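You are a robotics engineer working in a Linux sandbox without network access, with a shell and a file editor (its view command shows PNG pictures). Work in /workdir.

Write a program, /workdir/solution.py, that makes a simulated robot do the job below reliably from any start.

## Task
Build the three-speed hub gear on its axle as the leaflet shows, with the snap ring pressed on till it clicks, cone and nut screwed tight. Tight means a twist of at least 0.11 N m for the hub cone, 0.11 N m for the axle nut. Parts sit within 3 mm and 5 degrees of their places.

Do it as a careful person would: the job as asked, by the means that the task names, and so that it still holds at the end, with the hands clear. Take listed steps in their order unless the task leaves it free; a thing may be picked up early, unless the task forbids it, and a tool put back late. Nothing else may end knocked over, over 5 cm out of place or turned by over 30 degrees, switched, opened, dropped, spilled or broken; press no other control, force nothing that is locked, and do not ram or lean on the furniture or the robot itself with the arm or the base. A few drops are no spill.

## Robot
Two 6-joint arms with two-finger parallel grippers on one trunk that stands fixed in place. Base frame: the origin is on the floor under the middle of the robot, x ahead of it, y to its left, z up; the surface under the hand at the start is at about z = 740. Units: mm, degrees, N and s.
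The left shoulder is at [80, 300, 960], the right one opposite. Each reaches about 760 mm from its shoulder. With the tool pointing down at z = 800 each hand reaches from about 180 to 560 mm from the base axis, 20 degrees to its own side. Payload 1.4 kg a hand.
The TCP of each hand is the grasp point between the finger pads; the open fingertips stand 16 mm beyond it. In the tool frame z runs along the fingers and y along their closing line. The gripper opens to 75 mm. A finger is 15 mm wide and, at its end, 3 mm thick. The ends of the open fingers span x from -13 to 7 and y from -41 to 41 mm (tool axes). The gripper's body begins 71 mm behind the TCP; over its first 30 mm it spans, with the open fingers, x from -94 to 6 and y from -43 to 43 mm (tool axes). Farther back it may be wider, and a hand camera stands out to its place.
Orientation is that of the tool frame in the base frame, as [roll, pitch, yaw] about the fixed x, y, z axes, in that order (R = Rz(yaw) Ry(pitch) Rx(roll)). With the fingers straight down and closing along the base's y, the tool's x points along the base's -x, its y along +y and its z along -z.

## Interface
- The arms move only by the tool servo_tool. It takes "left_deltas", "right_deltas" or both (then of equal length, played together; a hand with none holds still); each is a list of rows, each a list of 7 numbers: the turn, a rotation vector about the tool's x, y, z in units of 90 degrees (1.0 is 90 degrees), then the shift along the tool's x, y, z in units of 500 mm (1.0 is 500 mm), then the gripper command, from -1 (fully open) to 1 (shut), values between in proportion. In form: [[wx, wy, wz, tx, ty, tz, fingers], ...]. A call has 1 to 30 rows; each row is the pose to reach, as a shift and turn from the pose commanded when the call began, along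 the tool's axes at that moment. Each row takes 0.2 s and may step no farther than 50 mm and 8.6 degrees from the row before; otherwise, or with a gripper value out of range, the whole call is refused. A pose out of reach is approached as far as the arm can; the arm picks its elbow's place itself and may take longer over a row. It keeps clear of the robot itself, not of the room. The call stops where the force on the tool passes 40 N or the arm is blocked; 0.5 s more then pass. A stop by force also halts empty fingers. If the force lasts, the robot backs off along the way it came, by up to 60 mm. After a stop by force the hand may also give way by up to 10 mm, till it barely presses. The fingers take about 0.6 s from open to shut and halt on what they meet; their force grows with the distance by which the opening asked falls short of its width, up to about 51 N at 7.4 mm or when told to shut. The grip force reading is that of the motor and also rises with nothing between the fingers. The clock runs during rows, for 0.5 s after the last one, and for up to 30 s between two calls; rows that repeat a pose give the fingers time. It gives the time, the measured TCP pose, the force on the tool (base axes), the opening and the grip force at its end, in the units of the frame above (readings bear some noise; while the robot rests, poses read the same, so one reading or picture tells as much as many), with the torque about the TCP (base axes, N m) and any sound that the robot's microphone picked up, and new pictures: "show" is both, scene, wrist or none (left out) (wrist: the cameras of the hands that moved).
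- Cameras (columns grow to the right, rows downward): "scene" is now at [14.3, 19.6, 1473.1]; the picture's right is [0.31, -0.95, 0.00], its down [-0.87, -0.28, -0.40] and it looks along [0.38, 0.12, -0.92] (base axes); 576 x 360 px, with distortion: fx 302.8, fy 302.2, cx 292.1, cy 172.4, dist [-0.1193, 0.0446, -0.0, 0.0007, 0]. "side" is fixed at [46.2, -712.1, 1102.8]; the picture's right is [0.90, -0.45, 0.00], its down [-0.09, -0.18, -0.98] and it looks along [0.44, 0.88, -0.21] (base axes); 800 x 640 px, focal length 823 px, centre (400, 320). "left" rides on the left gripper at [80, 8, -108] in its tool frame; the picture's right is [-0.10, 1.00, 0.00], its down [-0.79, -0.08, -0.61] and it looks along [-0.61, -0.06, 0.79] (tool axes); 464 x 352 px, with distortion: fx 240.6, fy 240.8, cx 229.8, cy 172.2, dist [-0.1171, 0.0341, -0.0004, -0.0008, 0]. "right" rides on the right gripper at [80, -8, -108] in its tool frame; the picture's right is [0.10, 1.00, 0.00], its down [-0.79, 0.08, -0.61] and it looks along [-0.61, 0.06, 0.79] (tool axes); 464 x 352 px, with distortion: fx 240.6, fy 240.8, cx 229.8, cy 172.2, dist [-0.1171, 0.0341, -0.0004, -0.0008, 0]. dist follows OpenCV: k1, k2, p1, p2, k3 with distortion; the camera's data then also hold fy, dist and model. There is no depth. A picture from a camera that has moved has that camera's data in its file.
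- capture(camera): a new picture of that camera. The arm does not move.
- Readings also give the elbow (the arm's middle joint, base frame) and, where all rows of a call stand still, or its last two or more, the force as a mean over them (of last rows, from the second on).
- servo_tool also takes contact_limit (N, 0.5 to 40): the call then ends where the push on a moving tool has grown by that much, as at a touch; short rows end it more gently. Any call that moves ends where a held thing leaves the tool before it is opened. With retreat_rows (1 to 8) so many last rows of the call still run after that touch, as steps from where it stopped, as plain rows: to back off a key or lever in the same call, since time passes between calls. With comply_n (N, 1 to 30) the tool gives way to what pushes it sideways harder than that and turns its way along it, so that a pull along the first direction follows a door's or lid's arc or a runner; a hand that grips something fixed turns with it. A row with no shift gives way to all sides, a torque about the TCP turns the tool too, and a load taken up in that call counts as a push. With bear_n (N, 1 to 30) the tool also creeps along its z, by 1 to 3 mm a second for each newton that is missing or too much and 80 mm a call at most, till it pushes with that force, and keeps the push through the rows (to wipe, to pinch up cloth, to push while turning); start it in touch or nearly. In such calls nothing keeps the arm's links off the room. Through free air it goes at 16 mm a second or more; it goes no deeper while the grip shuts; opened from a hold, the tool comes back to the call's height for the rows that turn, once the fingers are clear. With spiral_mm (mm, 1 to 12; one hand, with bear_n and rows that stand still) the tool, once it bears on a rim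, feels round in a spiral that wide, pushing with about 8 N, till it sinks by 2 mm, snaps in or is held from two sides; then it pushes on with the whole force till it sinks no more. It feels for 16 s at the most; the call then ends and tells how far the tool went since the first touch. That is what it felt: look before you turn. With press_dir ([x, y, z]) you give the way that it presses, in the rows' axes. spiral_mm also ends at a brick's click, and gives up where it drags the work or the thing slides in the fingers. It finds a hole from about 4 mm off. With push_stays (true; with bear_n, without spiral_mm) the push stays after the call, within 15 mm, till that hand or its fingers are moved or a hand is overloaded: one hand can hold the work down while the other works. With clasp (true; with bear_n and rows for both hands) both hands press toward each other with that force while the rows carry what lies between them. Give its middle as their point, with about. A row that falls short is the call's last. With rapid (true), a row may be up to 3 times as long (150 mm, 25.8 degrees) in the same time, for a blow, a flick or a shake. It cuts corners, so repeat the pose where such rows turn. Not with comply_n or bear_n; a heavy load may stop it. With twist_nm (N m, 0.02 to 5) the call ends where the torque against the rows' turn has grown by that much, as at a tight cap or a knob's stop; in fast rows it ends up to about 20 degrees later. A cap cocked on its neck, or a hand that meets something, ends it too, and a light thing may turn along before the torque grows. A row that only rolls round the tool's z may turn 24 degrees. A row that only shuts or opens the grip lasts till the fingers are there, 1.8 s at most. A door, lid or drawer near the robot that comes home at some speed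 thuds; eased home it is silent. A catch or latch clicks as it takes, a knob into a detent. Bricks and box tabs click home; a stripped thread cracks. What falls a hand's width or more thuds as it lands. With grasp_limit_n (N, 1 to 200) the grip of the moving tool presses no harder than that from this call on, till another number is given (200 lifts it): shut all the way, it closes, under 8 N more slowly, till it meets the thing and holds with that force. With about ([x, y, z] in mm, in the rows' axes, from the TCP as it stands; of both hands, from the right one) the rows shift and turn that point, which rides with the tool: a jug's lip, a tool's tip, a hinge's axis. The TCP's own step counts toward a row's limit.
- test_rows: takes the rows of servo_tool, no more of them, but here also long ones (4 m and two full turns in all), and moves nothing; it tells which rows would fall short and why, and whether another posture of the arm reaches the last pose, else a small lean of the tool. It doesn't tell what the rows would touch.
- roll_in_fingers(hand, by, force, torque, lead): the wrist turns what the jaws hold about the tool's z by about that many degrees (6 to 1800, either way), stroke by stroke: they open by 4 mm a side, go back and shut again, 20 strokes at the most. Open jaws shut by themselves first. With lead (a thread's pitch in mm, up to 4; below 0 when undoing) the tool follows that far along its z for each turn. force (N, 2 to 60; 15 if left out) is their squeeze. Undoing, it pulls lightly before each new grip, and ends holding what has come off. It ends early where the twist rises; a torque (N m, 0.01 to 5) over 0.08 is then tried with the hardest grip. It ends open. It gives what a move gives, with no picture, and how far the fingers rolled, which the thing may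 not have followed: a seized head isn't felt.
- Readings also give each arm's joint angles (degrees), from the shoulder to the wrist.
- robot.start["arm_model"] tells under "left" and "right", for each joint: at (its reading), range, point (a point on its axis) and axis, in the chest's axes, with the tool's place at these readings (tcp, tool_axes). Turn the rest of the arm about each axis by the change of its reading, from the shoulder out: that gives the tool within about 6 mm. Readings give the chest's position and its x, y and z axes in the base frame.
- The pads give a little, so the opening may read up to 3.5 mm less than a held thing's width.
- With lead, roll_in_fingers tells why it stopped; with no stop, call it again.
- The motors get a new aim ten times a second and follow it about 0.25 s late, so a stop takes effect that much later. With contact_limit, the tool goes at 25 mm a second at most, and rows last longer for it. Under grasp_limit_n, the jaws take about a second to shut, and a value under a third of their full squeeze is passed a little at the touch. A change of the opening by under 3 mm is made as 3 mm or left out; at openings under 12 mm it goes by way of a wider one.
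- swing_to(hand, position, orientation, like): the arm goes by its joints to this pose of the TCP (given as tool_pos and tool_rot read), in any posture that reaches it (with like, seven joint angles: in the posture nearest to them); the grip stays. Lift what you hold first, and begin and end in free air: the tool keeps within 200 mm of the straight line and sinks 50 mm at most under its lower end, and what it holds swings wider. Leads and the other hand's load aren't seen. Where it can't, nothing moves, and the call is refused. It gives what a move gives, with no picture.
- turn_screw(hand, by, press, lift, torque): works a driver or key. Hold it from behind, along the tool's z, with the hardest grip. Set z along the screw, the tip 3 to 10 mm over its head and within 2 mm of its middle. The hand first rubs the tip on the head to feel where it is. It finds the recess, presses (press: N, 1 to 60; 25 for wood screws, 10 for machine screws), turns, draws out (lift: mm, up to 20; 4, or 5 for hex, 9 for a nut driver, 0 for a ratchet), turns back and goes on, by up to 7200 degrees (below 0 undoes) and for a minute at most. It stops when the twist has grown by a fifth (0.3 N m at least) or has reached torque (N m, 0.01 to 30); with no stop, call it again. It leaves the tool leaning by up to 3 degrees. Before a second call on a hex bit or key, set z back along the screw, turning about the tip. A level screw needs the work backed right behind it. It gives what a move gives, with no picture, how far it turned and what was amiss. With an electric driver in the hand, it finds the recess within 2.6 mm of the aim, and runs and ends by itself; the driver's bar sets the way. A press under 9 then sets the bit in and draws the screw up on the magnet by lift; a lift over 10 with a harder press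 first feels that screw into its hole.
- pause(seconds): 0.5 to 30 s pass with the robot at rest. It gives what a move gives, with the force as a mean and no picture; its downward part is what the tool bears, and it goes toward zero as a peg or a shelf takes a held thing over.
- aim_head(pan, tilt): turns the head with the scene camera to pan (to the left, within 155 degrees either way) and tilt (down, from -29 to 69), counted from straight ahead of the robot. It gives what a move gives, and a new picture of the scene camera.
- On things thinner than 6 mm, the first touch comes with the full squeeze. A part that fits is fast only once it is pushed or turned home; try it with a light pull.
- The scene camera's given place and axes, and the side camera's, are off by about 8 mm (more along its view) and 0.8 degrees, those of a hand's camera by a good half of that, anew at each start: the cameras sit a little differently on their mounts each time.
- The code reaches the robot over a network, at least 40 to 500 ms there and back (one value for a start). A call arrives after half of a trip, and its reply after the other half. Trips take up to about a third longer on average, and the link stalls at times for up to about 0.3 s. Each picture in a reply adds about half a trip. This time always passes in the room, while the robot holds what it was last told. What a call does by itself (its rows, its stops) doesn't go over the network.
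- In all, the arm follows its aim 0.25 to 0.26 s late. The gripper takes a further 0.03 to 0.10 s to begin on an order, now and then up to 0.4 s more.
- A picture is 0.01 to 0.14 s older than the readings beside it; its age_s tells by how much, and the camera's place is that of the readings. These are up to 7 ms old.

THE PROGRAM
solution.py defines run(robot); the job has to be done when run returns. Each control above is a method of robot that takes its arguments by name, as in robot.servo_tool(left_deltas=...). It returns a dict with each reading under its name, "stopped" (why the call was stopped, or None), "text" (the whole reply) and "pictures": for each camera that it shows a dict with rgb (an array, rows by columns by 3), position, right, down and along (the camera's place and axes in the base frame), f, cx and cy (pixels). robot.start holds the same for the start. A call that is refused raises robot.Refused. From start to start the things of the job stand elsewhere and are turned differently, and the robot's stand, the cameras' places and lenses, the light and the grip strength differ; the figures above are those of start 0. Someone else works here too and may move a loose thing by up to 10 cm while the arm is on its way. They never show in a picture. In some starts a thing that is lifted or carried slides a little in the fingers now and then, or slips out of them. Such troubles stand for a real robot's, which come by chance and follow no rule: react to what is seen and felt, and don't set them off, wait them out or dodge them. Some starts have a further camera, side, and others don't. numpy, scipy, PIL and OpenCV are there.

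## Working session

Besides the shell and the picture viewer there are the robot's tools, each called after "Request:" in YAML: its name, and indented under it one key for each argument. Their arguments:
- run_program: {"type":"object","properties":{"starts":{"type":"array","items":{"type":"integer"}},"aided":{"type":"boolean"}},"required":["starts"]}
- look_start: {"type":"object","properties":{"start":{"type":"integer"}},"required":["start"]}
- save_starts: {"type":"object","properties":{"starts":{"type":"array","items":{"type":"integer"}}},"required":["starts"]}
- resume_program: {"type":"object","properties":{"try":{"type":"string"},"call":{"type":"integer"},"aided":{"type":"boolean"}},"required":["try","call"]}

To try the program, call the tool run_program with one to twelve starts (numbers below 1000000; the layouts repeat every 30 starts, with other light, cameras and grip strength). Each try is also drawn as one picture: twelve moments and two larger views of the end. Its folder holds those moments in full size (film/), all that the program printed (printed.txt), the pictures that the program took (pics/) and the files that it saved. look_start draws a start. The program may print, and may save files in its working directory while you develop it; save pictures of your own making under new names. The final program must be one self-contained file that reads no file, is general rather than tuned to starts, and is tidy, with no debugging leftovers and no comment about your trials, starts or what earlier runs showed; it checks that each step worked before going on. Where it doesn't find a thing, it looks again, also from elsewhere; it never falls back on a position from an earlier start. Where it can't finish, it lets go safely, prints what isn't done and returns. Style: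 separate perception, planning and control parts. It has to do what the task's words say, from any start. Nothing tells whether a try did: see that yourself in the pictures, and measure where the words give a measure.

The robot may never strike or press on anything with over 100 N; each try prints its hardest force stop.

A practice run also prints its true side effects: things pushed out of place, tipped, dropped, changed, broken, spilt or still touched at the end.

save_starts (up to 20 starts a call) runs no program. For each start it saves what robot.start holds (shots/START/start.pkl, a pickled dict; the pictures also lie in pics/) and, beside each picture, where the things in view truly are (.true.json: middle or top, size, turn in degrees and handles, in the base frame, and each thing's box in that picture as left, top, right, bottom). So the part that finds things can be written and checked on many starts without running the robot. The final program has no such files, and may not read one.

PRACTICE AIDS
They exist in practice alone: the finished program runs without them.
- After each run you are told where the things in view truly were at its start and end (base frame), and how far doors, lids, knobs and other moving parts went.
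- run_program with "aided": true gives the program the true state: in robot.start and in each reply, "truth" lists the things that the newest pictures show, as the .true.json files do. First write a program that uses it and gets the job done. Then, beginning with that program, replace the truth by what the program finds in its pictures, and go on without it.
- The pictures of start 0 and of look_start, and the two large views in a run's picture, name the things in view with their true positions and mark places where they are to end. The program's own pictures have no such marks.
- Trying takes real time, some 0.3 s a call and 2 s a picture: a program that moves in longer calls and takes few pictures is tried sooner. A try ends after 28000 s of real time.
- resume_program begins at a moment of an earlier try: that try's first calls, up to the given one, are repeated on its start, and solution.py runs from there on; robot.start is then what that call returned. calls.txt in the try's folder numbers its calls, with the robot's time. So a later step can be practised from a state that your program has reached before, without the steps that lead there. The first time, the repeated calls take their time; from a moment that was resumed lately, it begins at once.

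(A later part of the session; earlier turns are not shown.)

```bash
cd /workdir && cut -c1-150 runs/029_start0/log.txt | head -60
```

```text
   c617 way clutch spring right 28.0 2.7 0.7
[77 c626] locate clutch spring 0.81 [ 156.3 -282.6   -0.5] tilt [0.  0.1] yaw -0.0
[78 c630] locate clutch spring 0.82 [ 156.9 -282.5   -1.4] tilt [0.1 0.1] yaw -0.0
   c632 closed in [-1.  -0.8  1.1]
   c633 gripped 13.3 14
[79 c636] held clutch spring 0.73 [ 160.7 -282.4   44.7] tilt [0.6 0.3] yaw -0.0 [ 3.1  0.7  2.6 -0.2  0.7  0. ]
[80 c645] gauge clutch spring 0.55 [ -2.    1.4 156.4] tilt [0.4 1.4] yaw 32.0 | [0.52 0.55]
   c645 hold [ 3.5  0.  25.2] [ 8.1  0.  24.3]
checkpoint over11 call 645 t 158
[81 c650] gauge clutch spring 0.65 [  1.9  -2.  150.3] tilt [0.1 0.5] yaw 32.0 | [0.56 0.65]
   c650 miss [ 1.9 -2.   0.1] [ 1.1 -1.   0.1] 0.0
[82 c655] gauge clutch spring 0.56 [ -1.4  -1.1 150.9] tilt [ 0.2 -0. ] yaw 31.9 | [0.56 0.56]
   c655 miss [-1.4 -1.1  0.7] [-0.5  0.5  0.1] 0.0
[83 c660] gauge clutch spring 0.51 [ -2.4  -3.5 150.5] tilt [0.2 0.6] yaw 31.6 | [0.56 0.51]
   c660 miss [-2.4 -3.5  0.3] [-2.3 -2.7 -1.2] 0.0
[84 c665] gauge clutch spring 0.54 [ -1.6  -1.3 151.1] tilt [-0.2  0. ] yaw 31.4 | [0.61 0.54]
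   c665 miss [-1.6 -1.3  0.9] [-0.8 -0.2 -0.2] 0.0
   c666 ENTER clutch spring 146.7 [ 4.9  4.3 -0.9] [1.9, 2.1, 5.9]
[85 c670] gauge clutch spring 0.51 [ -2.5  -0.6 149. ] tilt [2.  1.6] yaw 31.7 | [0.66 0.51]
   c670 miss [-2.5 -0.6 -1.2] [ 0.1 -0.  -0.5] 0.0
[86 c675] gauge clutch spring 0.53 [  1.7   0.8 150.4] tilt [0.7 0.9] yaw 31.7 | [0.68 0.53]
   c675 miss [1.7 0.8 0.2] [1.4 0.3 1. ] 0.0
[87 c679] gauge clutch spring 0.5 [  0.2  -0.6 151.4] tilt [0.3 0.5] yaw 31.3 | [0.67 0.5 ]
   c679 miss [ 0.2 -0.6  1.2] [ 0.6 -0.4  0.4] 0.0
   c680 ENTER clutch spring 146.7 [ 0.8  0.1 -4.7] [0.1, 0.0, 6.4]
   c682 SEAT clutch spring [ 3.8  3.8 41.6] [-1.3, -1.3, 7.7]
[88 c687] gauge clutch spring 0.49 [  3.9   3.4 144.6] tilt [-0.3 -0.1] yaw 31.2 | [0.69 0.49]
   c687 miss [3.9 3.4 6.1] [4.7 4.  4.2] 0.0
[89 c692] gauge clutch spring 0.51 [  1.7   1.9 141.2] tilt [-0.7 -0.5] yaw 31.2 | [0.7  0.51]
   c692 miss [1.7 1.9 2.8] [3.6 3.3 1.9] 0.0
[90 c697] gauge clutch spring 0.51 [  1.8   1.  140.1] tilt [-0.2 -0.2] yaw 31.3 | [0.69 0.51]
   c697 miss [1.8 1.  1.6] [1.4 2.2 1.4] 0.0
[91 c702] gauge clutch spring 0.51 [  1.2   1.1 140.2] tilt [-0.4 -0.1] yaw 31.3 | [0.69 0.51]
   c702 miss [1.2 1.1 1.7] [1.4 1.6 1.9] 0.0
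   c703 ENTER clutch spring 135.0 [ 1.6  1.2 -0.2] [-1.5, -2.1, 10.2]
[92 c708] gauge clutch spring 0.49 [  1.9   1.7 140.5] tilt [-1.3 -1.5] yaw 31.4 | [0.69 0.49]
   c708 miss [1.9 1.7 2.1] [2.1 1.7 0.5] 0.0
[93 c713] gauge clutch spring 0.54 [  1.7   1.1 138.5] tilt [-1.2 -1.3] yaw 31.2 | [0.52 0.54]
   c713 miss [1.7 1.1 0. ] [ 1.8  1.9 -0.2] 0.0
[94 c718] gauge clutch spring 0.52 [  1.9   2.  140.1] tilt [-0.6  0. ] yaw 31.3 | [0.69 0.52]
   c718 miss [1.9 2.  1.6] [1.7 1.2 1.6] 0.0
[95 c723] gauge clutch spring 0.51 [  1.4   2.1 139.2] tilt [-0.5 -0.7] yaw 31.3 | [0.69 0.51]
   c723 miss [1.4 2.1 0.7] [2.5 2.2 0.8] 0.0
   c724 ENTER clutch spring 135.0 [2.  1.4 0.6] [0.9, 1.1, 8.2]
[96 c729] gauge clutch spring 0.38 [ -0.   -1.2 139.6] tilt [-0.7 -0.8] yaw 30.9 | [0.49 0.38]
   c729 miss [-0.  -1.2  1.2] [1.8 1.5 1.4] 0.0
   c730 doubtful [ 0.2  0.6 -1.9]
   c731 ENTER clutch spring 135.0 [ 0.6  1.1 -3.1] [1.7, 1.2, 8.4]
   c736 SEAT clutch spring [2.3 1.3 0.3] [1.5, 2.3, 2.4]
[97 c742] gauge clutch spring 0.32 [-1.6  0.8 92.8] tilt [-0.3  0.1] yaw 30.6 | [0.68 0.32]
```

```bash
cd /workdir; wc -l src/* dev/*.py; ls runs | tail -8
```

```text
    13 src/00_head.py
   114 src/10_geometry.py
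    83 src/20_kinematics.py
   117 src/30_shapes.py
    50 src/32_models.py
    88 src/34_parts.py
    45 src/36_leaflet.py
   273 src/40_vision.py
    46 src/42_colour.py
   126 src/45_calibration.py
   119 src/47_finding.py
   204 src/48_survey.py
   101 src/49_gauging.py
   259 src/50_planning.py
   159 src/60_arm.py
   319 src/70_handling.py
    40 dev/base.py
    51 dev/devkit.py
    19 dev/dimfit.py
    56 dev/dims.py
    67 dev/dv.py
     4 dev/ed.py
    51 dev/fing.py
    17 dev/fx.py
    14 dev/fxall.py
    31 dev/geo1.py
    22 dev/geo2.py
    27 dev/kerr.py
    56 dev/kerr2.py
    29 dev/kin.py
  2167 dev/lib.py
    11 dev/mont.py
    15 dev/plot.py
    13 dev/sn.py
    10 dev/steps.py
    14 dev/stiff.py
    23 dev/t1.py
     8 dev/t2.py
    15 dev/t3.py
    34 dev/tray.py
    33 dev/truecam.py
   126 dev/vis.py
     3 dev/x1.py
    16 dev/x2.py
    20 dev/x3.py
    13 dev/x4.py
    16 dev/x5.py
     9 dev/x6.py
    39 dev/x_ctl.py
    14 dev/x_sweep.py
  5199 total
022_start0
023_start0
024_start0
025_start0
026_start0
027_start0
028_start0
029_start0
```

```bash
cd /workdir; cat src/70_handling.py
```

```text
# ---------------------------------------------------------------------------
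# Control: taking parts and setting them down
# ---------------------------------------------------------------------------

SWEEP = [(240, 945, -10, [(-45, 0), (-10, 0), (25, -10), (60, -25)]),
         (370, 940, -3, [(68, -25), (42, -10), (15, 25), (-12, 0), (-40, 0)]),
         (470, 930, 15, [(-25, 0), (0, -10), (20, 25), (44, -10)])]


SEARCH = [(-0.3, 0), (-0.3, 0), (-0.8, 0.7), (-0.8, -0.7), (0.4, 0), (-1.5, 0), (0, 1.2), (0, -1.2)]


class Hands:
    """Both arms, with what they know of the bench."""

    def __init__(self, robot):
        self.arms = [Arm(robot, "left"), Arm(robot, "right")]
        self.arms[0].other, self.arms[1].other = self.arms[::-1]
        self.bench = self.planner = self.background = None

    def sweep(self):
        views = []
        for arm in self.arms:
            for reach, height, pitch, bearings in SWEEP:
                for inward, twisted in bearings:
                    arm.swing(arm.outlook(inward, reach, height, pitch, twisted))
                    views.append(arm.look())
            arm.swing(arm.rest)
        return views

    def get_acquainted(self):
        for arm in self.arms:
            arm.reset(arm.rest)
        views = self.sweep()
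        for arm in self.arms:
            arm.body.find_mount([view.picture for view in views if view.own.body is arm.body][::2], Arm.WIDE)
        self.bench = Bench(calibrate([arm.body for arm in self.arms], [view.update() for view in views]))
        self.planner = Planner(self.bench, self.arms)
        self.bench.take_stock(views)

    def travel(self, arm, joints):
        load = None if arm.load is None else apply(arm.hold, np.concatenate(arm.load.kind.shape.hulls))
        arm.swing(*self.planner.route(arm, joints, load))

    def retire(self, arm):
        if np.abs(arm.aim - arm.rest).max() > 3:
            self.travel(arm, arm.rest)

    def locate(self, part, views, doubt):
        """Fits a part at rest to views of one hand; the hand may be off by some millimetres in height too."""
        kind, pose, others = part.kind, part.pose, self.bench.bodies([part])
        if part in self.bench.on_tray:
            self.register_on_tray(views, part)
        if doubt > 3:
            spans = [doubt * view.focal[0] / norm(pose[:3, 3] - view.pose[:3, 3]) for view in views]
            pose = np.mean([slid(view, pose, match(view, kind.shape, pose, span, others)[0]) for view, span in zip(views, spans)], 0)
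        for view in views:
            view.slack = 0.6
        found = fit(kind.shape, pose, spread((doubt, doubt, 1.5), (0.4, 0.4, 8), pose), views, others, (5, 4, 3, 2, 2))
        part.pose = by_marks(kind, found.pose, views[:2], others)[0] if kind.marks else found.pose
        note("locate", part, views, found.score)
        return found.score

    def register_on_tray(self, views, part):
        """Corrects the views by the tray; the last one keeps its place, and the tray moves to suit it."""
        shape, tray = joined([(TRAY, self.bench.tray)] + [one.body for one in self.bench.on_tray], self.bench.tray), self.bench.tray
        seen = [sight(view.update(), shape, tray, 3).pose for view in views]
        for view, pose in zip(views, seen):
            view.pose = seen[-1] @ inv(pose) @ view.pose

    def close_in(self, part, way):
        """Brings the open fingers down round a part by sight."""
        arm, azimuth, pitch = way.arm, azimuth_of(way.pick), pitch_of(way.pick)
        turn = azimuth - yaw_of(part.pose)
        self.retire(arm.other)
        hover = arm.body.joints(raised(way.pick, HOVER))
        aside = self.planner.vantage(arm, hover)
        self.travel(arm, hover + aside)
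        arm.grip(way.opening)
        arm.swing(hover + 0.85 * aside)
        views = [arm.look()]
        arm.swing(hover)
        for heights, doubt in ((HOVER, 16), 10), ((9,), 2):
            views.append(arm.look())
            if self.locate(part, views, doubt) < 0.4:
                raise Setback(f"the {part.kind.name} is not where it was")
            if part.kind in (PAWL, NUT, SPROCKET):
                azimuth = yaw_of(part.pose) + turn
            tool = grasp(part.kind, part.pose[:3, 3], azimuth, pitch)
            for height in heights:
                arm.settle(raised(tool, height), 1.0 + height / 12)
        for _ in range(3):
            arm.glide(tool, 25)
            miss = apply(arm.tool, FINGERTIP[0]) - apply(tool, FINGERTIP[0])
            note("closed in", miss)
            if norm(miss[:2]) < 2.2 and miss[2] < 2.5:
                return
            tool = raised(tool, np.clip(miss[2], 0, 1.5))
            arm.settle(raised(tool, 9))
        raise Setback(f"the fingers do not get round the {part.kind.name}")

    def take(self, part, way):
        """Grips a part and lifts it."""
        arm, grip = way.arm, GRIPS[part.kind]
        self.close_in(part, way)
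        arm.hold = inv(arm.tool) @ part.pose
        arm.hold[1, 3] = 0
        arm.grip(0, grasp_limit_n=grip.force)
        note("gripped", arm.opening, grip.width)
        if not -3.6 < arm.opening - grip.width < 2.5:
            raise Setback(f"the fingers missed the {part.kind.name}")
        arm.load = part
        (self.bench.on_tray if part in self.bench.on_tray else self.bench.loose).remove(part)
        arm.glide(raised(arm.goal, HOVER))
        arm.learn()
        view = arm.look()
        view.slack, at = 0.3, arm.tool @ arm.hold
        found = find_held(view, part.kind, arm.tool, arm.hold)
        note("held", part, [view], found.score, found.pose, untwist(inv(at) @ found.pose).round(1))
        arm.hold = inv(arm.tool) @ found.pose

    def set_down(self, arm, tool):
        """Stands the held part on the bench."""
        part = arm.load
        pose = upright((*(tool @ arm.hold)[:2, 3], TABLE), yaw_of(tool @ arm.hold))
        self.retire(arm.other)
        self.travel(arm, arm.body.joints(raised(pose, HOVER) @ inv(arm.hold)))
        arm.settle(raised(pose, 9) @ inv(arm.hold), 1.5)
        for height in np.arange(3, -10, -2.0):
            arm.glide(raised(pose, height) @ inv(arm.hold), 15)
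            note("down", height, (arm.tool @ arm.hold - pose)[:3, 3])
            if (arm.tool @ arm.hold)[2, 3] - TABLE > height + 1.8 and height < 3:
                break
        part.pose = upright((*(arm.tool @ arm.hold)[:2, 3], TABLE), yaw_of(pose))
        self.let_go(arm, HOVER)
        self.bench.loose.append(part)

    def gauge(self, arm, free=(), doubt=0):
        """Measures the held part and the free parts of the stack; gives the hold with the hand's own error in it."""
        part, views = arm.load, [arm.look(), arm.other.look(still=True)]
        views[1].attend(self.background, [one.body for one in self.bench.built])
        gauge = Gauge(self.bench, views, apply(arm.tool, FINGERTIP[0]), free)
        gauge.register(part, arm.hold)
        if part is not None:
            gauge.add_held(part, arm.hold, doubt)
        if free and free[0].kind.marks:
            gauge.find_turn(free[0])
        gauge.solve()
        good = all(rider.score > 0.35 or rider.samples < 15 for rider in gauge.riders.values())
        if good:
            gauge.accept()
        note("gauge", part or free[-1], views, gauge.riders[part or free[-1]].score, None if good else gauge.riders[part or free[-1]].pose, "|", np.array([rider.score for rider in gauge.riders.values()]), *[(untwist(one.pose)[[0, 1, 2, 5]] - np.r_[self.bench.axle, 0]).round(1) for one in free if one is not free[-1] or part])
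        if not good:
            raise Setback("the parts at the axle do not look as they should")
        if part is not None:
            arm.hold = inv(gauge.tool) @ part.pose
            return inv(arm.tool) @ part.pose

    def watch(self, arm, tools, heights):
        """Brings the idle arm to where it sees the axle while this one works at the tool poses."""
        points = self.bench.axle + np.outer(heights, UP)
        joints = self.planner.lookout(arm.other, tools, points)
        if arm.other.opening > 20:
            arm.other.grip(0)
        self.travel(arm.other, joints)
        self.background = arm.other.look()
        if arm.load is not None:
            self.background.blockers.append((arm.load.kind.shape, arm.tool @ arm.hold))

    def turn(self, arm, part, angle):
        """Turns a part on the axle, stroke by stroke."""
        grip = GRIPS[part.kind]
        strokes = ((one, self.planner.stroke(one, part, pitch)) for one in (arm, arm.other) for pitch in pitches_for(part.kind))
        arm, (low, high, tool) = next(((one, found) for one, found in strokes if found and found[1] - found[0] >= 30))
        count = math.ceil(abs(angle) / (high - low))
        arc = (low + high) / 2 + angle / count * (eased(math.ceil(abs(angle) / count / 3) + 2) - 0.5)
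        start = (low + high - angle / count) / 2
        note("turn", arm.side, angle, low, high, count)
        self.retire(arm.other)
        self.travel(arm, arm.body.joints(raised(tool(start), AXLE_TOP + TABLE - part.pose[2, 3])))
        arm.grip(wide_for(part.kind))
        for stroke in range(count):
            if stroke:
                arm.trace([tool(azimuth) for azimuth in arc[::-2]])
            arm.settle(tool(start), 1.5)
            arm.grip(0, grasp_limit_n=15)
            before = azimuth_of(arm.tool)
            note("gripped", arm.opening, grip.width)
            arm.trace([tool(azimuth) for azimuth in arc])
            self.bench.move(part, turned(part.pose, UP * wrap(azimuth_of(arm.tool) - before), part.pose[:3, 3]))
            note("turned", untwist(inv(arm.goal) @ arm.tool), yaw_of(part.pose))
            arm.grip(wide_for(part.kind))
        arm.glide(raised(arm.goal, AXLE_TOP + TABLE - part.pose[2, 3]), 100)

    def present(self, arm, step, hold):
        """An empty site of the step that the arm can reach with this hold, turned toward it if need be."""
        for _ in range(3):
            sites, room = self.bench.sites(step), self.planner.room()
            for site in sites:
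                if self.planner.placing(arm, room, site, hold) is not None:
                    return site
            if not sites[0].eccentric:
                break
            facing = heading(arm.chain.base - self.bench.axle)
            angle = min((wrap(facing - heading(site.seat()[:3, 3] - self.bench.axle)) for site in sites), key=abs)
            self.turn(arm, sites[0].movable[0], angle - np.clip(angle, -15, 15))
        raise Setback(f"the {step.kind.name} cannot be brought to its place")

    def bring(self, arm, site):
        """Carries the held part over the axle and gauges it there, under the other hand's eye; gives the hold."""
        step, place = site.step, self.planner.placing(arm, self.planner.room([arm.load]), site, arm.hold)
        if place is None:
            raise Setback(f"the {step.kind.name} is held so that it cannot be seated")
        above = AXLE_TOP + 12 - step.height
        waiting = shifted(raised(place, above + 14), direction(azimuth_of(place)) * -35)
        self.travel(arm, arm.body.joints(waiting))
        self.watch(arm, [waiting] + [raised(place, height) for height in (above, above / 2, 0)], (30, step.height, AXLE_TOP + 20))
        arm.glide(raised(place, above))
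        hold = self.gauge(arm, site.movable, 9)
        note("hold", untwist(arm.hold)[:3], untwist(inv(grasp(step.kind, np.zeros(3), 0, pitch_of(arm.tool))))[:3])
        return hold

    def enter(self, arm, site, entry, hold):
        """Gets the held part's foot past a height at which the fit becomes tight; gives the hold."""
        part = arm.load

        def tool(height, offset=(0, 0)):
            aside = rot(UP * azimuth_of(arm.goal)) @ (*offset, 0)
            return shifted(site.seat(yaw_of(part.pose), entry + height), aside) @ inv(hold)

        if site.eccentric:
            arm.glide(tool(part.pose[2, 3] - TABLE - entry - 3, (-5, 0)))
            arm.glide(tool(9, (-5, 0)))
        for offset in SEARCH:
            for _ in range(4):
                arm.settle(tool(3.5), 1.0, 1, 30)
                reading = (arm.tool @ hold - tool(3.5) @ hold)[:3, 3]
                hold = self.gauge(arm, site.movable)
                miss = (part.pose - tool(3.5) @ hold)[:3, 3]
                note("miss", miss, reading, wrap(yaw_of(part.pose) - yaw_of(tool(0) @ hold)))
                if norm(miss[:2]) < 1.5 and abs(miss[2]) < 2.5 and tilt_of(part.pose) < 2.5:
                    break
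            arm.learn(0.5)
            arm.trace([tool(height, offset) for height in (2.8, 2, 1.2, 0.4, -0.4, -1.2, -2.2, -3.3, -4.5)])
            reached = (arm.tool @ hold - tool(0) @ hold)[:3, 3]
            if -3 < reached[2] < -1.2:
                note("doubtful", reached)
                arm.trace([tool(height, offset) for height in (-5.5, -6.5)])
                reached = (arm.tool @ hold - tool(0) @ hold)[:3, 3]
            note("ENTER", part.kind.name, entry, reached, arm.reply[arm.side + "_wrist_force"])
            if reached[2] < -3:
                return hold
        raise Setback(f"the {part.kind.name} does not go in")

    def sink(self, arm, site, height, hold):
        """Lowers the held part bit by bit to a height; gives the height at which it rests."""
        start = (arm.goal @ hold)[2, 3] - TABLE
        for goal in np.linspace(start, height, math.ceil(abs(start - height) / 8) + 1)[1:]:
            arm.glide(site.seat(yaw_of(arm.load.pose), goal) @ inv(hold), 20)
            if (arm.tool @ hold)[2, 3] - TABLE > goal + 3.5:
                break
        return (arm.tool @ hold)[2, 3] - TABLE

    def lower(self, arm, site, hold):
        """Lowers the held part through its fits on to its seat."""
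        part, step = arm.load, site.step
        for entry in step.entries:
            hold = self.enter(arm, site, entry, hold)
        for _ in range(3):
            height = self.sink(arm, site, step.height - 1, hold)
            seat = site.seat(yaw_of(part.pose))
            note("SEAT", part.kind.name, (arm.tool @ hold - seat)[:3, 3], arm.reply[arm.side + "_wrist_force"])
            if height < step.height + 2:
                part.pose = seat
                return
            hold = self.enter(arm, site, max(height, step.height + 3.5), hold)
        raise Setback(f"the {part.kind.name} does not go home")

    def let_go(self, arm, rise):
        arm.trim = np.zeros(6)
        arm.trace([arm.tool] * 2)
        arm.grip(loose_for(arm.load.kind))
        arm.load = None
        arm.glide(raised(arm.goal, rise), 40)

    def mount(self, step):
        """Fetches one part of a step and seats it."""
        site = self.bench.sites(step)[0]
        parts = [part for part in self.bench.on_tray + self.bench.loose if part.kind is step.kind and not part.lying]
        part, way = next(((part, way) for part in parts for way in [self.planner.way(part, site)] if way), (parts[0], None))
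        if way is None:
            way = self.planner.detour(part, site)
            note("detour", step.kind.name, way.arm.side, pitch_of(way.pick), self.planner.askew(way.arm, way.pick), way.place[:3, 3], way.opening)
            self.take(part, way)
            self.set_down(way.arm, way.place)
            return
        arm = way.arm
        note("way", step.kind.name, arm.side, pitch_of(way.pick), self.planner.askew(arm, way.pick), self.planner.askew(arm, way.place))
        site = self.present(arm, step, inv(way.pick) @ part.pose)
        self.take(part, way)
        hold = self.bring(arm, site)
        checkpoint(f"over{len(self.bench.built)}", (arm, site, hold))
        self.finish(arm, site, hold)

    def finish(self, arm, site, hold):
        part, step = arm.load, site.step
        self.lower(arm, site, hold)
        self.let_go(arm, 25)
        part.carrier = site.carrier if site.eccentric or step.period else None
        self.bench.built.append(part)
        self.gauge(arm, [*part.carriers[::-1], part])
        arm.glide(raised(arm.goal, max(0, AXLE_TOP - 15 - step.height)), 100)
        checkpoint(f"built{len(self.bench.built) - 1}")


def pitch_of(tool):
    return np.degrees(np.arctan2(tool[:3, 2] @ direction(azimuth_of(tool)), -tool[2, 2]))
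```

```bash
cd /workdir; cat src/60_arm.py src/36_leaflet.py
```

```text
# ---------------------------------------------------------------------------
# Control: one arm
# ---------------------------------------------------------------------------

class Setback(Exception):
    """A step did not go as planned; it may be tried again."""


def camera_pose(picture):
    axes = np.array([picture["right"], picture["down"], picture["along"]], float).T
    return frame(picture["position"], Rotation.from_matrix(axes).as_matrix())


class Arm:
    """Moves one hand to true poses, making up for the friction and the softness of its joints."""

    LOST_MOTION = np.array([0.03, 0.26, 0.02, 0.58, 0.45, 0.5]) + BACKLASH
    STIFFNESS = np.radians([250, 250, 300, 10, 10, 10])
    WIDE = 75.0

    def __init__(self, robot, side):
        self.robot, self.side = robot, side
        self.sign = 1 if side == "left" else -1
        self.chain = Chain(robot.start["arm_model"][side], np.array(robot.start["chest position"]))
        self.reply = robot.start
        self.commanded = self.reading
        self.body = Body(self.chain, inv(self.reading) @ camera_pose(robot.start["pictures"][side]))
        self.aim, self.lead, self.trim = self.chain.joints(self.reading), np.zeros(6), np.zeros(6)
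        self.play = np.zeros(6)
        self.asked_opening = self.WIDE
        self.other = self.load = self.hold = None
        self.rest = self.outlook(-20, 300, 975, 0)

    @property
    def reading(self):
        R = Rotation.from_euler("xyz", self.reply[self.side + "_tool_rot"], degrees=True).as_matrix()
        return frame(self.reply[self.side + "_tool_pos"], R)

    @property
    def posture(self):
        return Posture(self.chain.joints(self.reading), self.play)

    @property
    def tool(self):
        return self.body.tool(self.posture)

    @property
    def opening(self):
        return self.reply[self.side + "_opening"]

    @property
    def stance(self):
        return Stance(self.body, self.posture, self.opening)

    def outlook(self, inward, reach, height, pitch, twisted=0):
        """Joint readings for a pose given by its bearing toward the other arm and its distance from the shoulder."""
        position = np.r_[self.chain.base[:2] + direction(-self.sign * inward)[:2] * reach, height]
        return self.chain.joints(leaning(position, -self.sign * (inward + twisted), pitch))

    def _take(self, reply):
        before = self.posture.joints
        self.reply = self.other.reply = reply
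        self.play = np.clip(self.play + (self.posture.joints - before) / BACKLASH, -1, 1)
        return reply

    def look(self, still=False):
        if not still:
            self._take(self.robot.pause(seconds=0.5))
        picture = self.robot.capture(camera=self.side)["pictures"][self.side]
        return HandView(picture, self.stance, self.other.stance)

    def reset(self, joints):
        """Swings to the joint readings through free air, which also makes the commanded pose known."""
        goal = self.chain.tool(joints)
        angles = Rotation.from_matrix(goal[:3, :3]).as_euler("xyz", degrees=True)
        self._take(self.robot.swing_to(hand=self.side, position=goal[:3, 3].tolist(), orientation=angles.tolist()))
        self.commanded, self.aim, self.lead, self.trim = goal, joints, np.zeros(6), np.zeros(6)

    def _send(self, commands, **options):
        """Plays joint commands as rows."""
        poses = [self.commanded]
        for goal in map(self.chain.tool, commands):
            step = untwist(inv(poses[-1]) @ goal)
            n, start = math.ceil(max(norm(step[:3]) / 45, norm(step[3:]) / 8, 1)), poses[-1]
            poses += [between(start, goal, (k + 1) / n) for k in range(n)]
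        fingers = 1 - 2 * self.asked_opening / self.WIDE
        for first in range(1, len(poses), 30):
            chunk = poses[first:first + 30]
            steps = [untwist(inv(self.commanded) @ pose) for pose in chunk]
            rows = [[*(step[3:] / 90).tolist(), *(step[:3] / 500).tolist(), fingers] for step in steps]
            reply = self._take(self.robot.servo_tool(**{self.side + "_deltas": rows}, show="none", **options))
            self.commanded = chunk[-1]
            if reply["stopped"]:
                self.commanded = self.reading
                self.aim, self.lead, self.trim = self.chain.joints(self.reading), np.zeros(6), np.zeros(6)
                raise Setback(f"the {self.side} arm stopped: {reply['stopped']}")
            if any(key.startswith(self.side + " hand") for key in reply):
                self.reset(self.chain.joints(self.reading))
                raise Setback(f"the {self.side} arm fell short")

    def follow(self, path, push=0.0, **options):
        """Runs through joint readings, one a row, and pushes down with so many newtons on the way."""
        commands, run = [], np.zeros(6)
        for joints, force in zip(path, np.broadcast_to(push, len(path))):
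            step = joints + self.trim - self.aim
            self.lead = np.clip(self.lead + 8 * step, -self.LOST_MOTION, self.LOST_MOTION)
            self.aim, run = joints + self.trim, np.where(step * run < 0, step, run + step)
            commands.append(self.aim + self.lead + self.chain.torques(joints, -force * UP) / self.STIFFNESS)
        self._send(commands, **options)
        self.play = np.where(np.abs(run) > 0.8, np.sign(run), self.play)

    def swing(self, *stops):
        """Moves by the joints through the stops, easing in and out."""
        stops = np.array([self.aim - self.trim, *stops])
        self.trim = self.trim * (self.load is not None) * (0, 0, 0, 1, 0, 0)
        way = np.r_[0, np.cumsum(np.abs(np.diff(stops, axis=0)).max(1) + 1e-6)]
        parts = eased(math.ceil(way[-1] / 5) + 2) * way[-1]
        self.follow(np.array([np.interp(parts, way, joint) for joint in stops.T]).T)

    @property
    def goal(self):
        """The true pose that the tool was last sent to."""
        return self.body.tool_at(self.aim - self.trim)

    def trace(self, poses, push=0.0, **options):
        """Runs through true tool poses, one a row."""
        self.follow([self.body.joints(pose) for pose in poses], push, **options)

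    def glide(self, goal, speed=60.0, **options):
        """Moves the tool along a straight line, at so many millimetres a second."""
        start = self.goal
        step = untwist(inv(start) @ goal)
        n = math.ceil(max(norm(step[:3]) / (0.2 * speed), norm(step[3:]) / 4)) + 1
        self.trace([between(start, goal, part) for part in eased(n)], **options)

    def learn(self, share=0.7):
        """Takes a share of what the joints fall short of their aim in free air into the trim."""
        change = share * (self.aim - self.trim - self.body.joints(self.tool))
        self.trim = np.clip(self.trim + change, -4, 4)

    def settle(self, goal, within=1.0, tries=2, speed=60.0):
        """Glides to a pose in free air and trims the joints till the readings agree."""
        self.glide(goal, speed)
        for _ in range(tries):
            if norm(apply(self.tool, FINGERTIP[0]) - apply(goal, FINGERTIP[0])) < within:
                break
            self.learn()
            self.trace([goal] * 2)

    def grip(self, opening, **options):
        self.asked_opening = float(np.clip(opening, 0, self.WIDE))
        self._send([self.chain.joints(self.commanded)] * 3, **options)


def eased(n):
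    parts = np.arange(1, n + 1) / n
    return parts - 0.7 * np.sin(2 * np.pi * parts) / (2 * np.pi)


# ---------------------------------------------------------------------------
# The leaflet
# ---------------------------------------------------------------------------

AXLE_TOP = 146.7
Step = collections.namedtuple("Step", "kind carrier height entries offsets period", defaults=([(0, 0)], 0))
Step.__doc__ = """A part, the part that locates it, its foot's height once seated, the heights at which it enters a fit,
its places on the locating part, and the turns by which it fits there (0 if any)."""
LEAFLET = [Step(CAGE, AXLE, 41.4, (AXLE_TOP, 69.6)),
           Step(PIN, CAGE, 49.6, (59.4,), PIN_HOLES),
           Step(PINION, PIN, 59.4, (77.6,)),
           Step(PLATE, CAGE, 69.4, (AXLE_TOP, 77.6), period=120),
           Step(CLUTCH, AXLE, 74.4, (AXLE_TOP,)),
           Step(GEAR_RING, CAGE, 46.4, (77.6, 69.4)),
           Step(SPRING, AXLE, 93.4, (AXLE_TOP,)),
           Step(PAWL, GEAR_RING, 80.4, (86.4,), PAWL_SLOTS, 180),
           Step(BALL_RING, GEAR_RING, 80.4, (94.4,)),
           Step(DRIVER, BALL_RING, 90.4, (111.4, 100.4)),
           Step(SPROCKET, DRIVER, 104.4, (118.4,), period=120),
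           Step(SNAP_RING, DRIVER, 109.4, (118.4,)),
           Step(RACE, AXLE, 112.4, (AXLE_TOP,)),
           Step(CONE, AXLE, 116, (AXLE_TOP,)),
           Step(NUT, AXLE, 129, (AXLE_TOP,))]


class Site(collections.namedtuple("Site", "step carrier offset")):
    """One place of a step."""

    def seat(self, yaw=0.0, height=None):
        """The part's pose there, turned as near to yaw as it fits, or the same at another height."""
        if self.step.period:
            yaw += wrap(yaw_of(self.carrier.pose) - yaw, self.step.period)
        top = apply(self.carrier.pose, (*self.offset, self.carrier.kind.height))
        return upright((*top[:2], TABLE + (self.step.height if height is None else height)), yaw)

    @property
    def eccentric(self):
        return self.step.kind in (PIN, PINION, PAWL)

    @property
    def movable(self):
        """The parts that locate the place and may have shifted on the axle, outermost first."""
        return [part for part in (self.carrier, *self.carrier.carriers) if part.kind is not AXLE][::-1]
```

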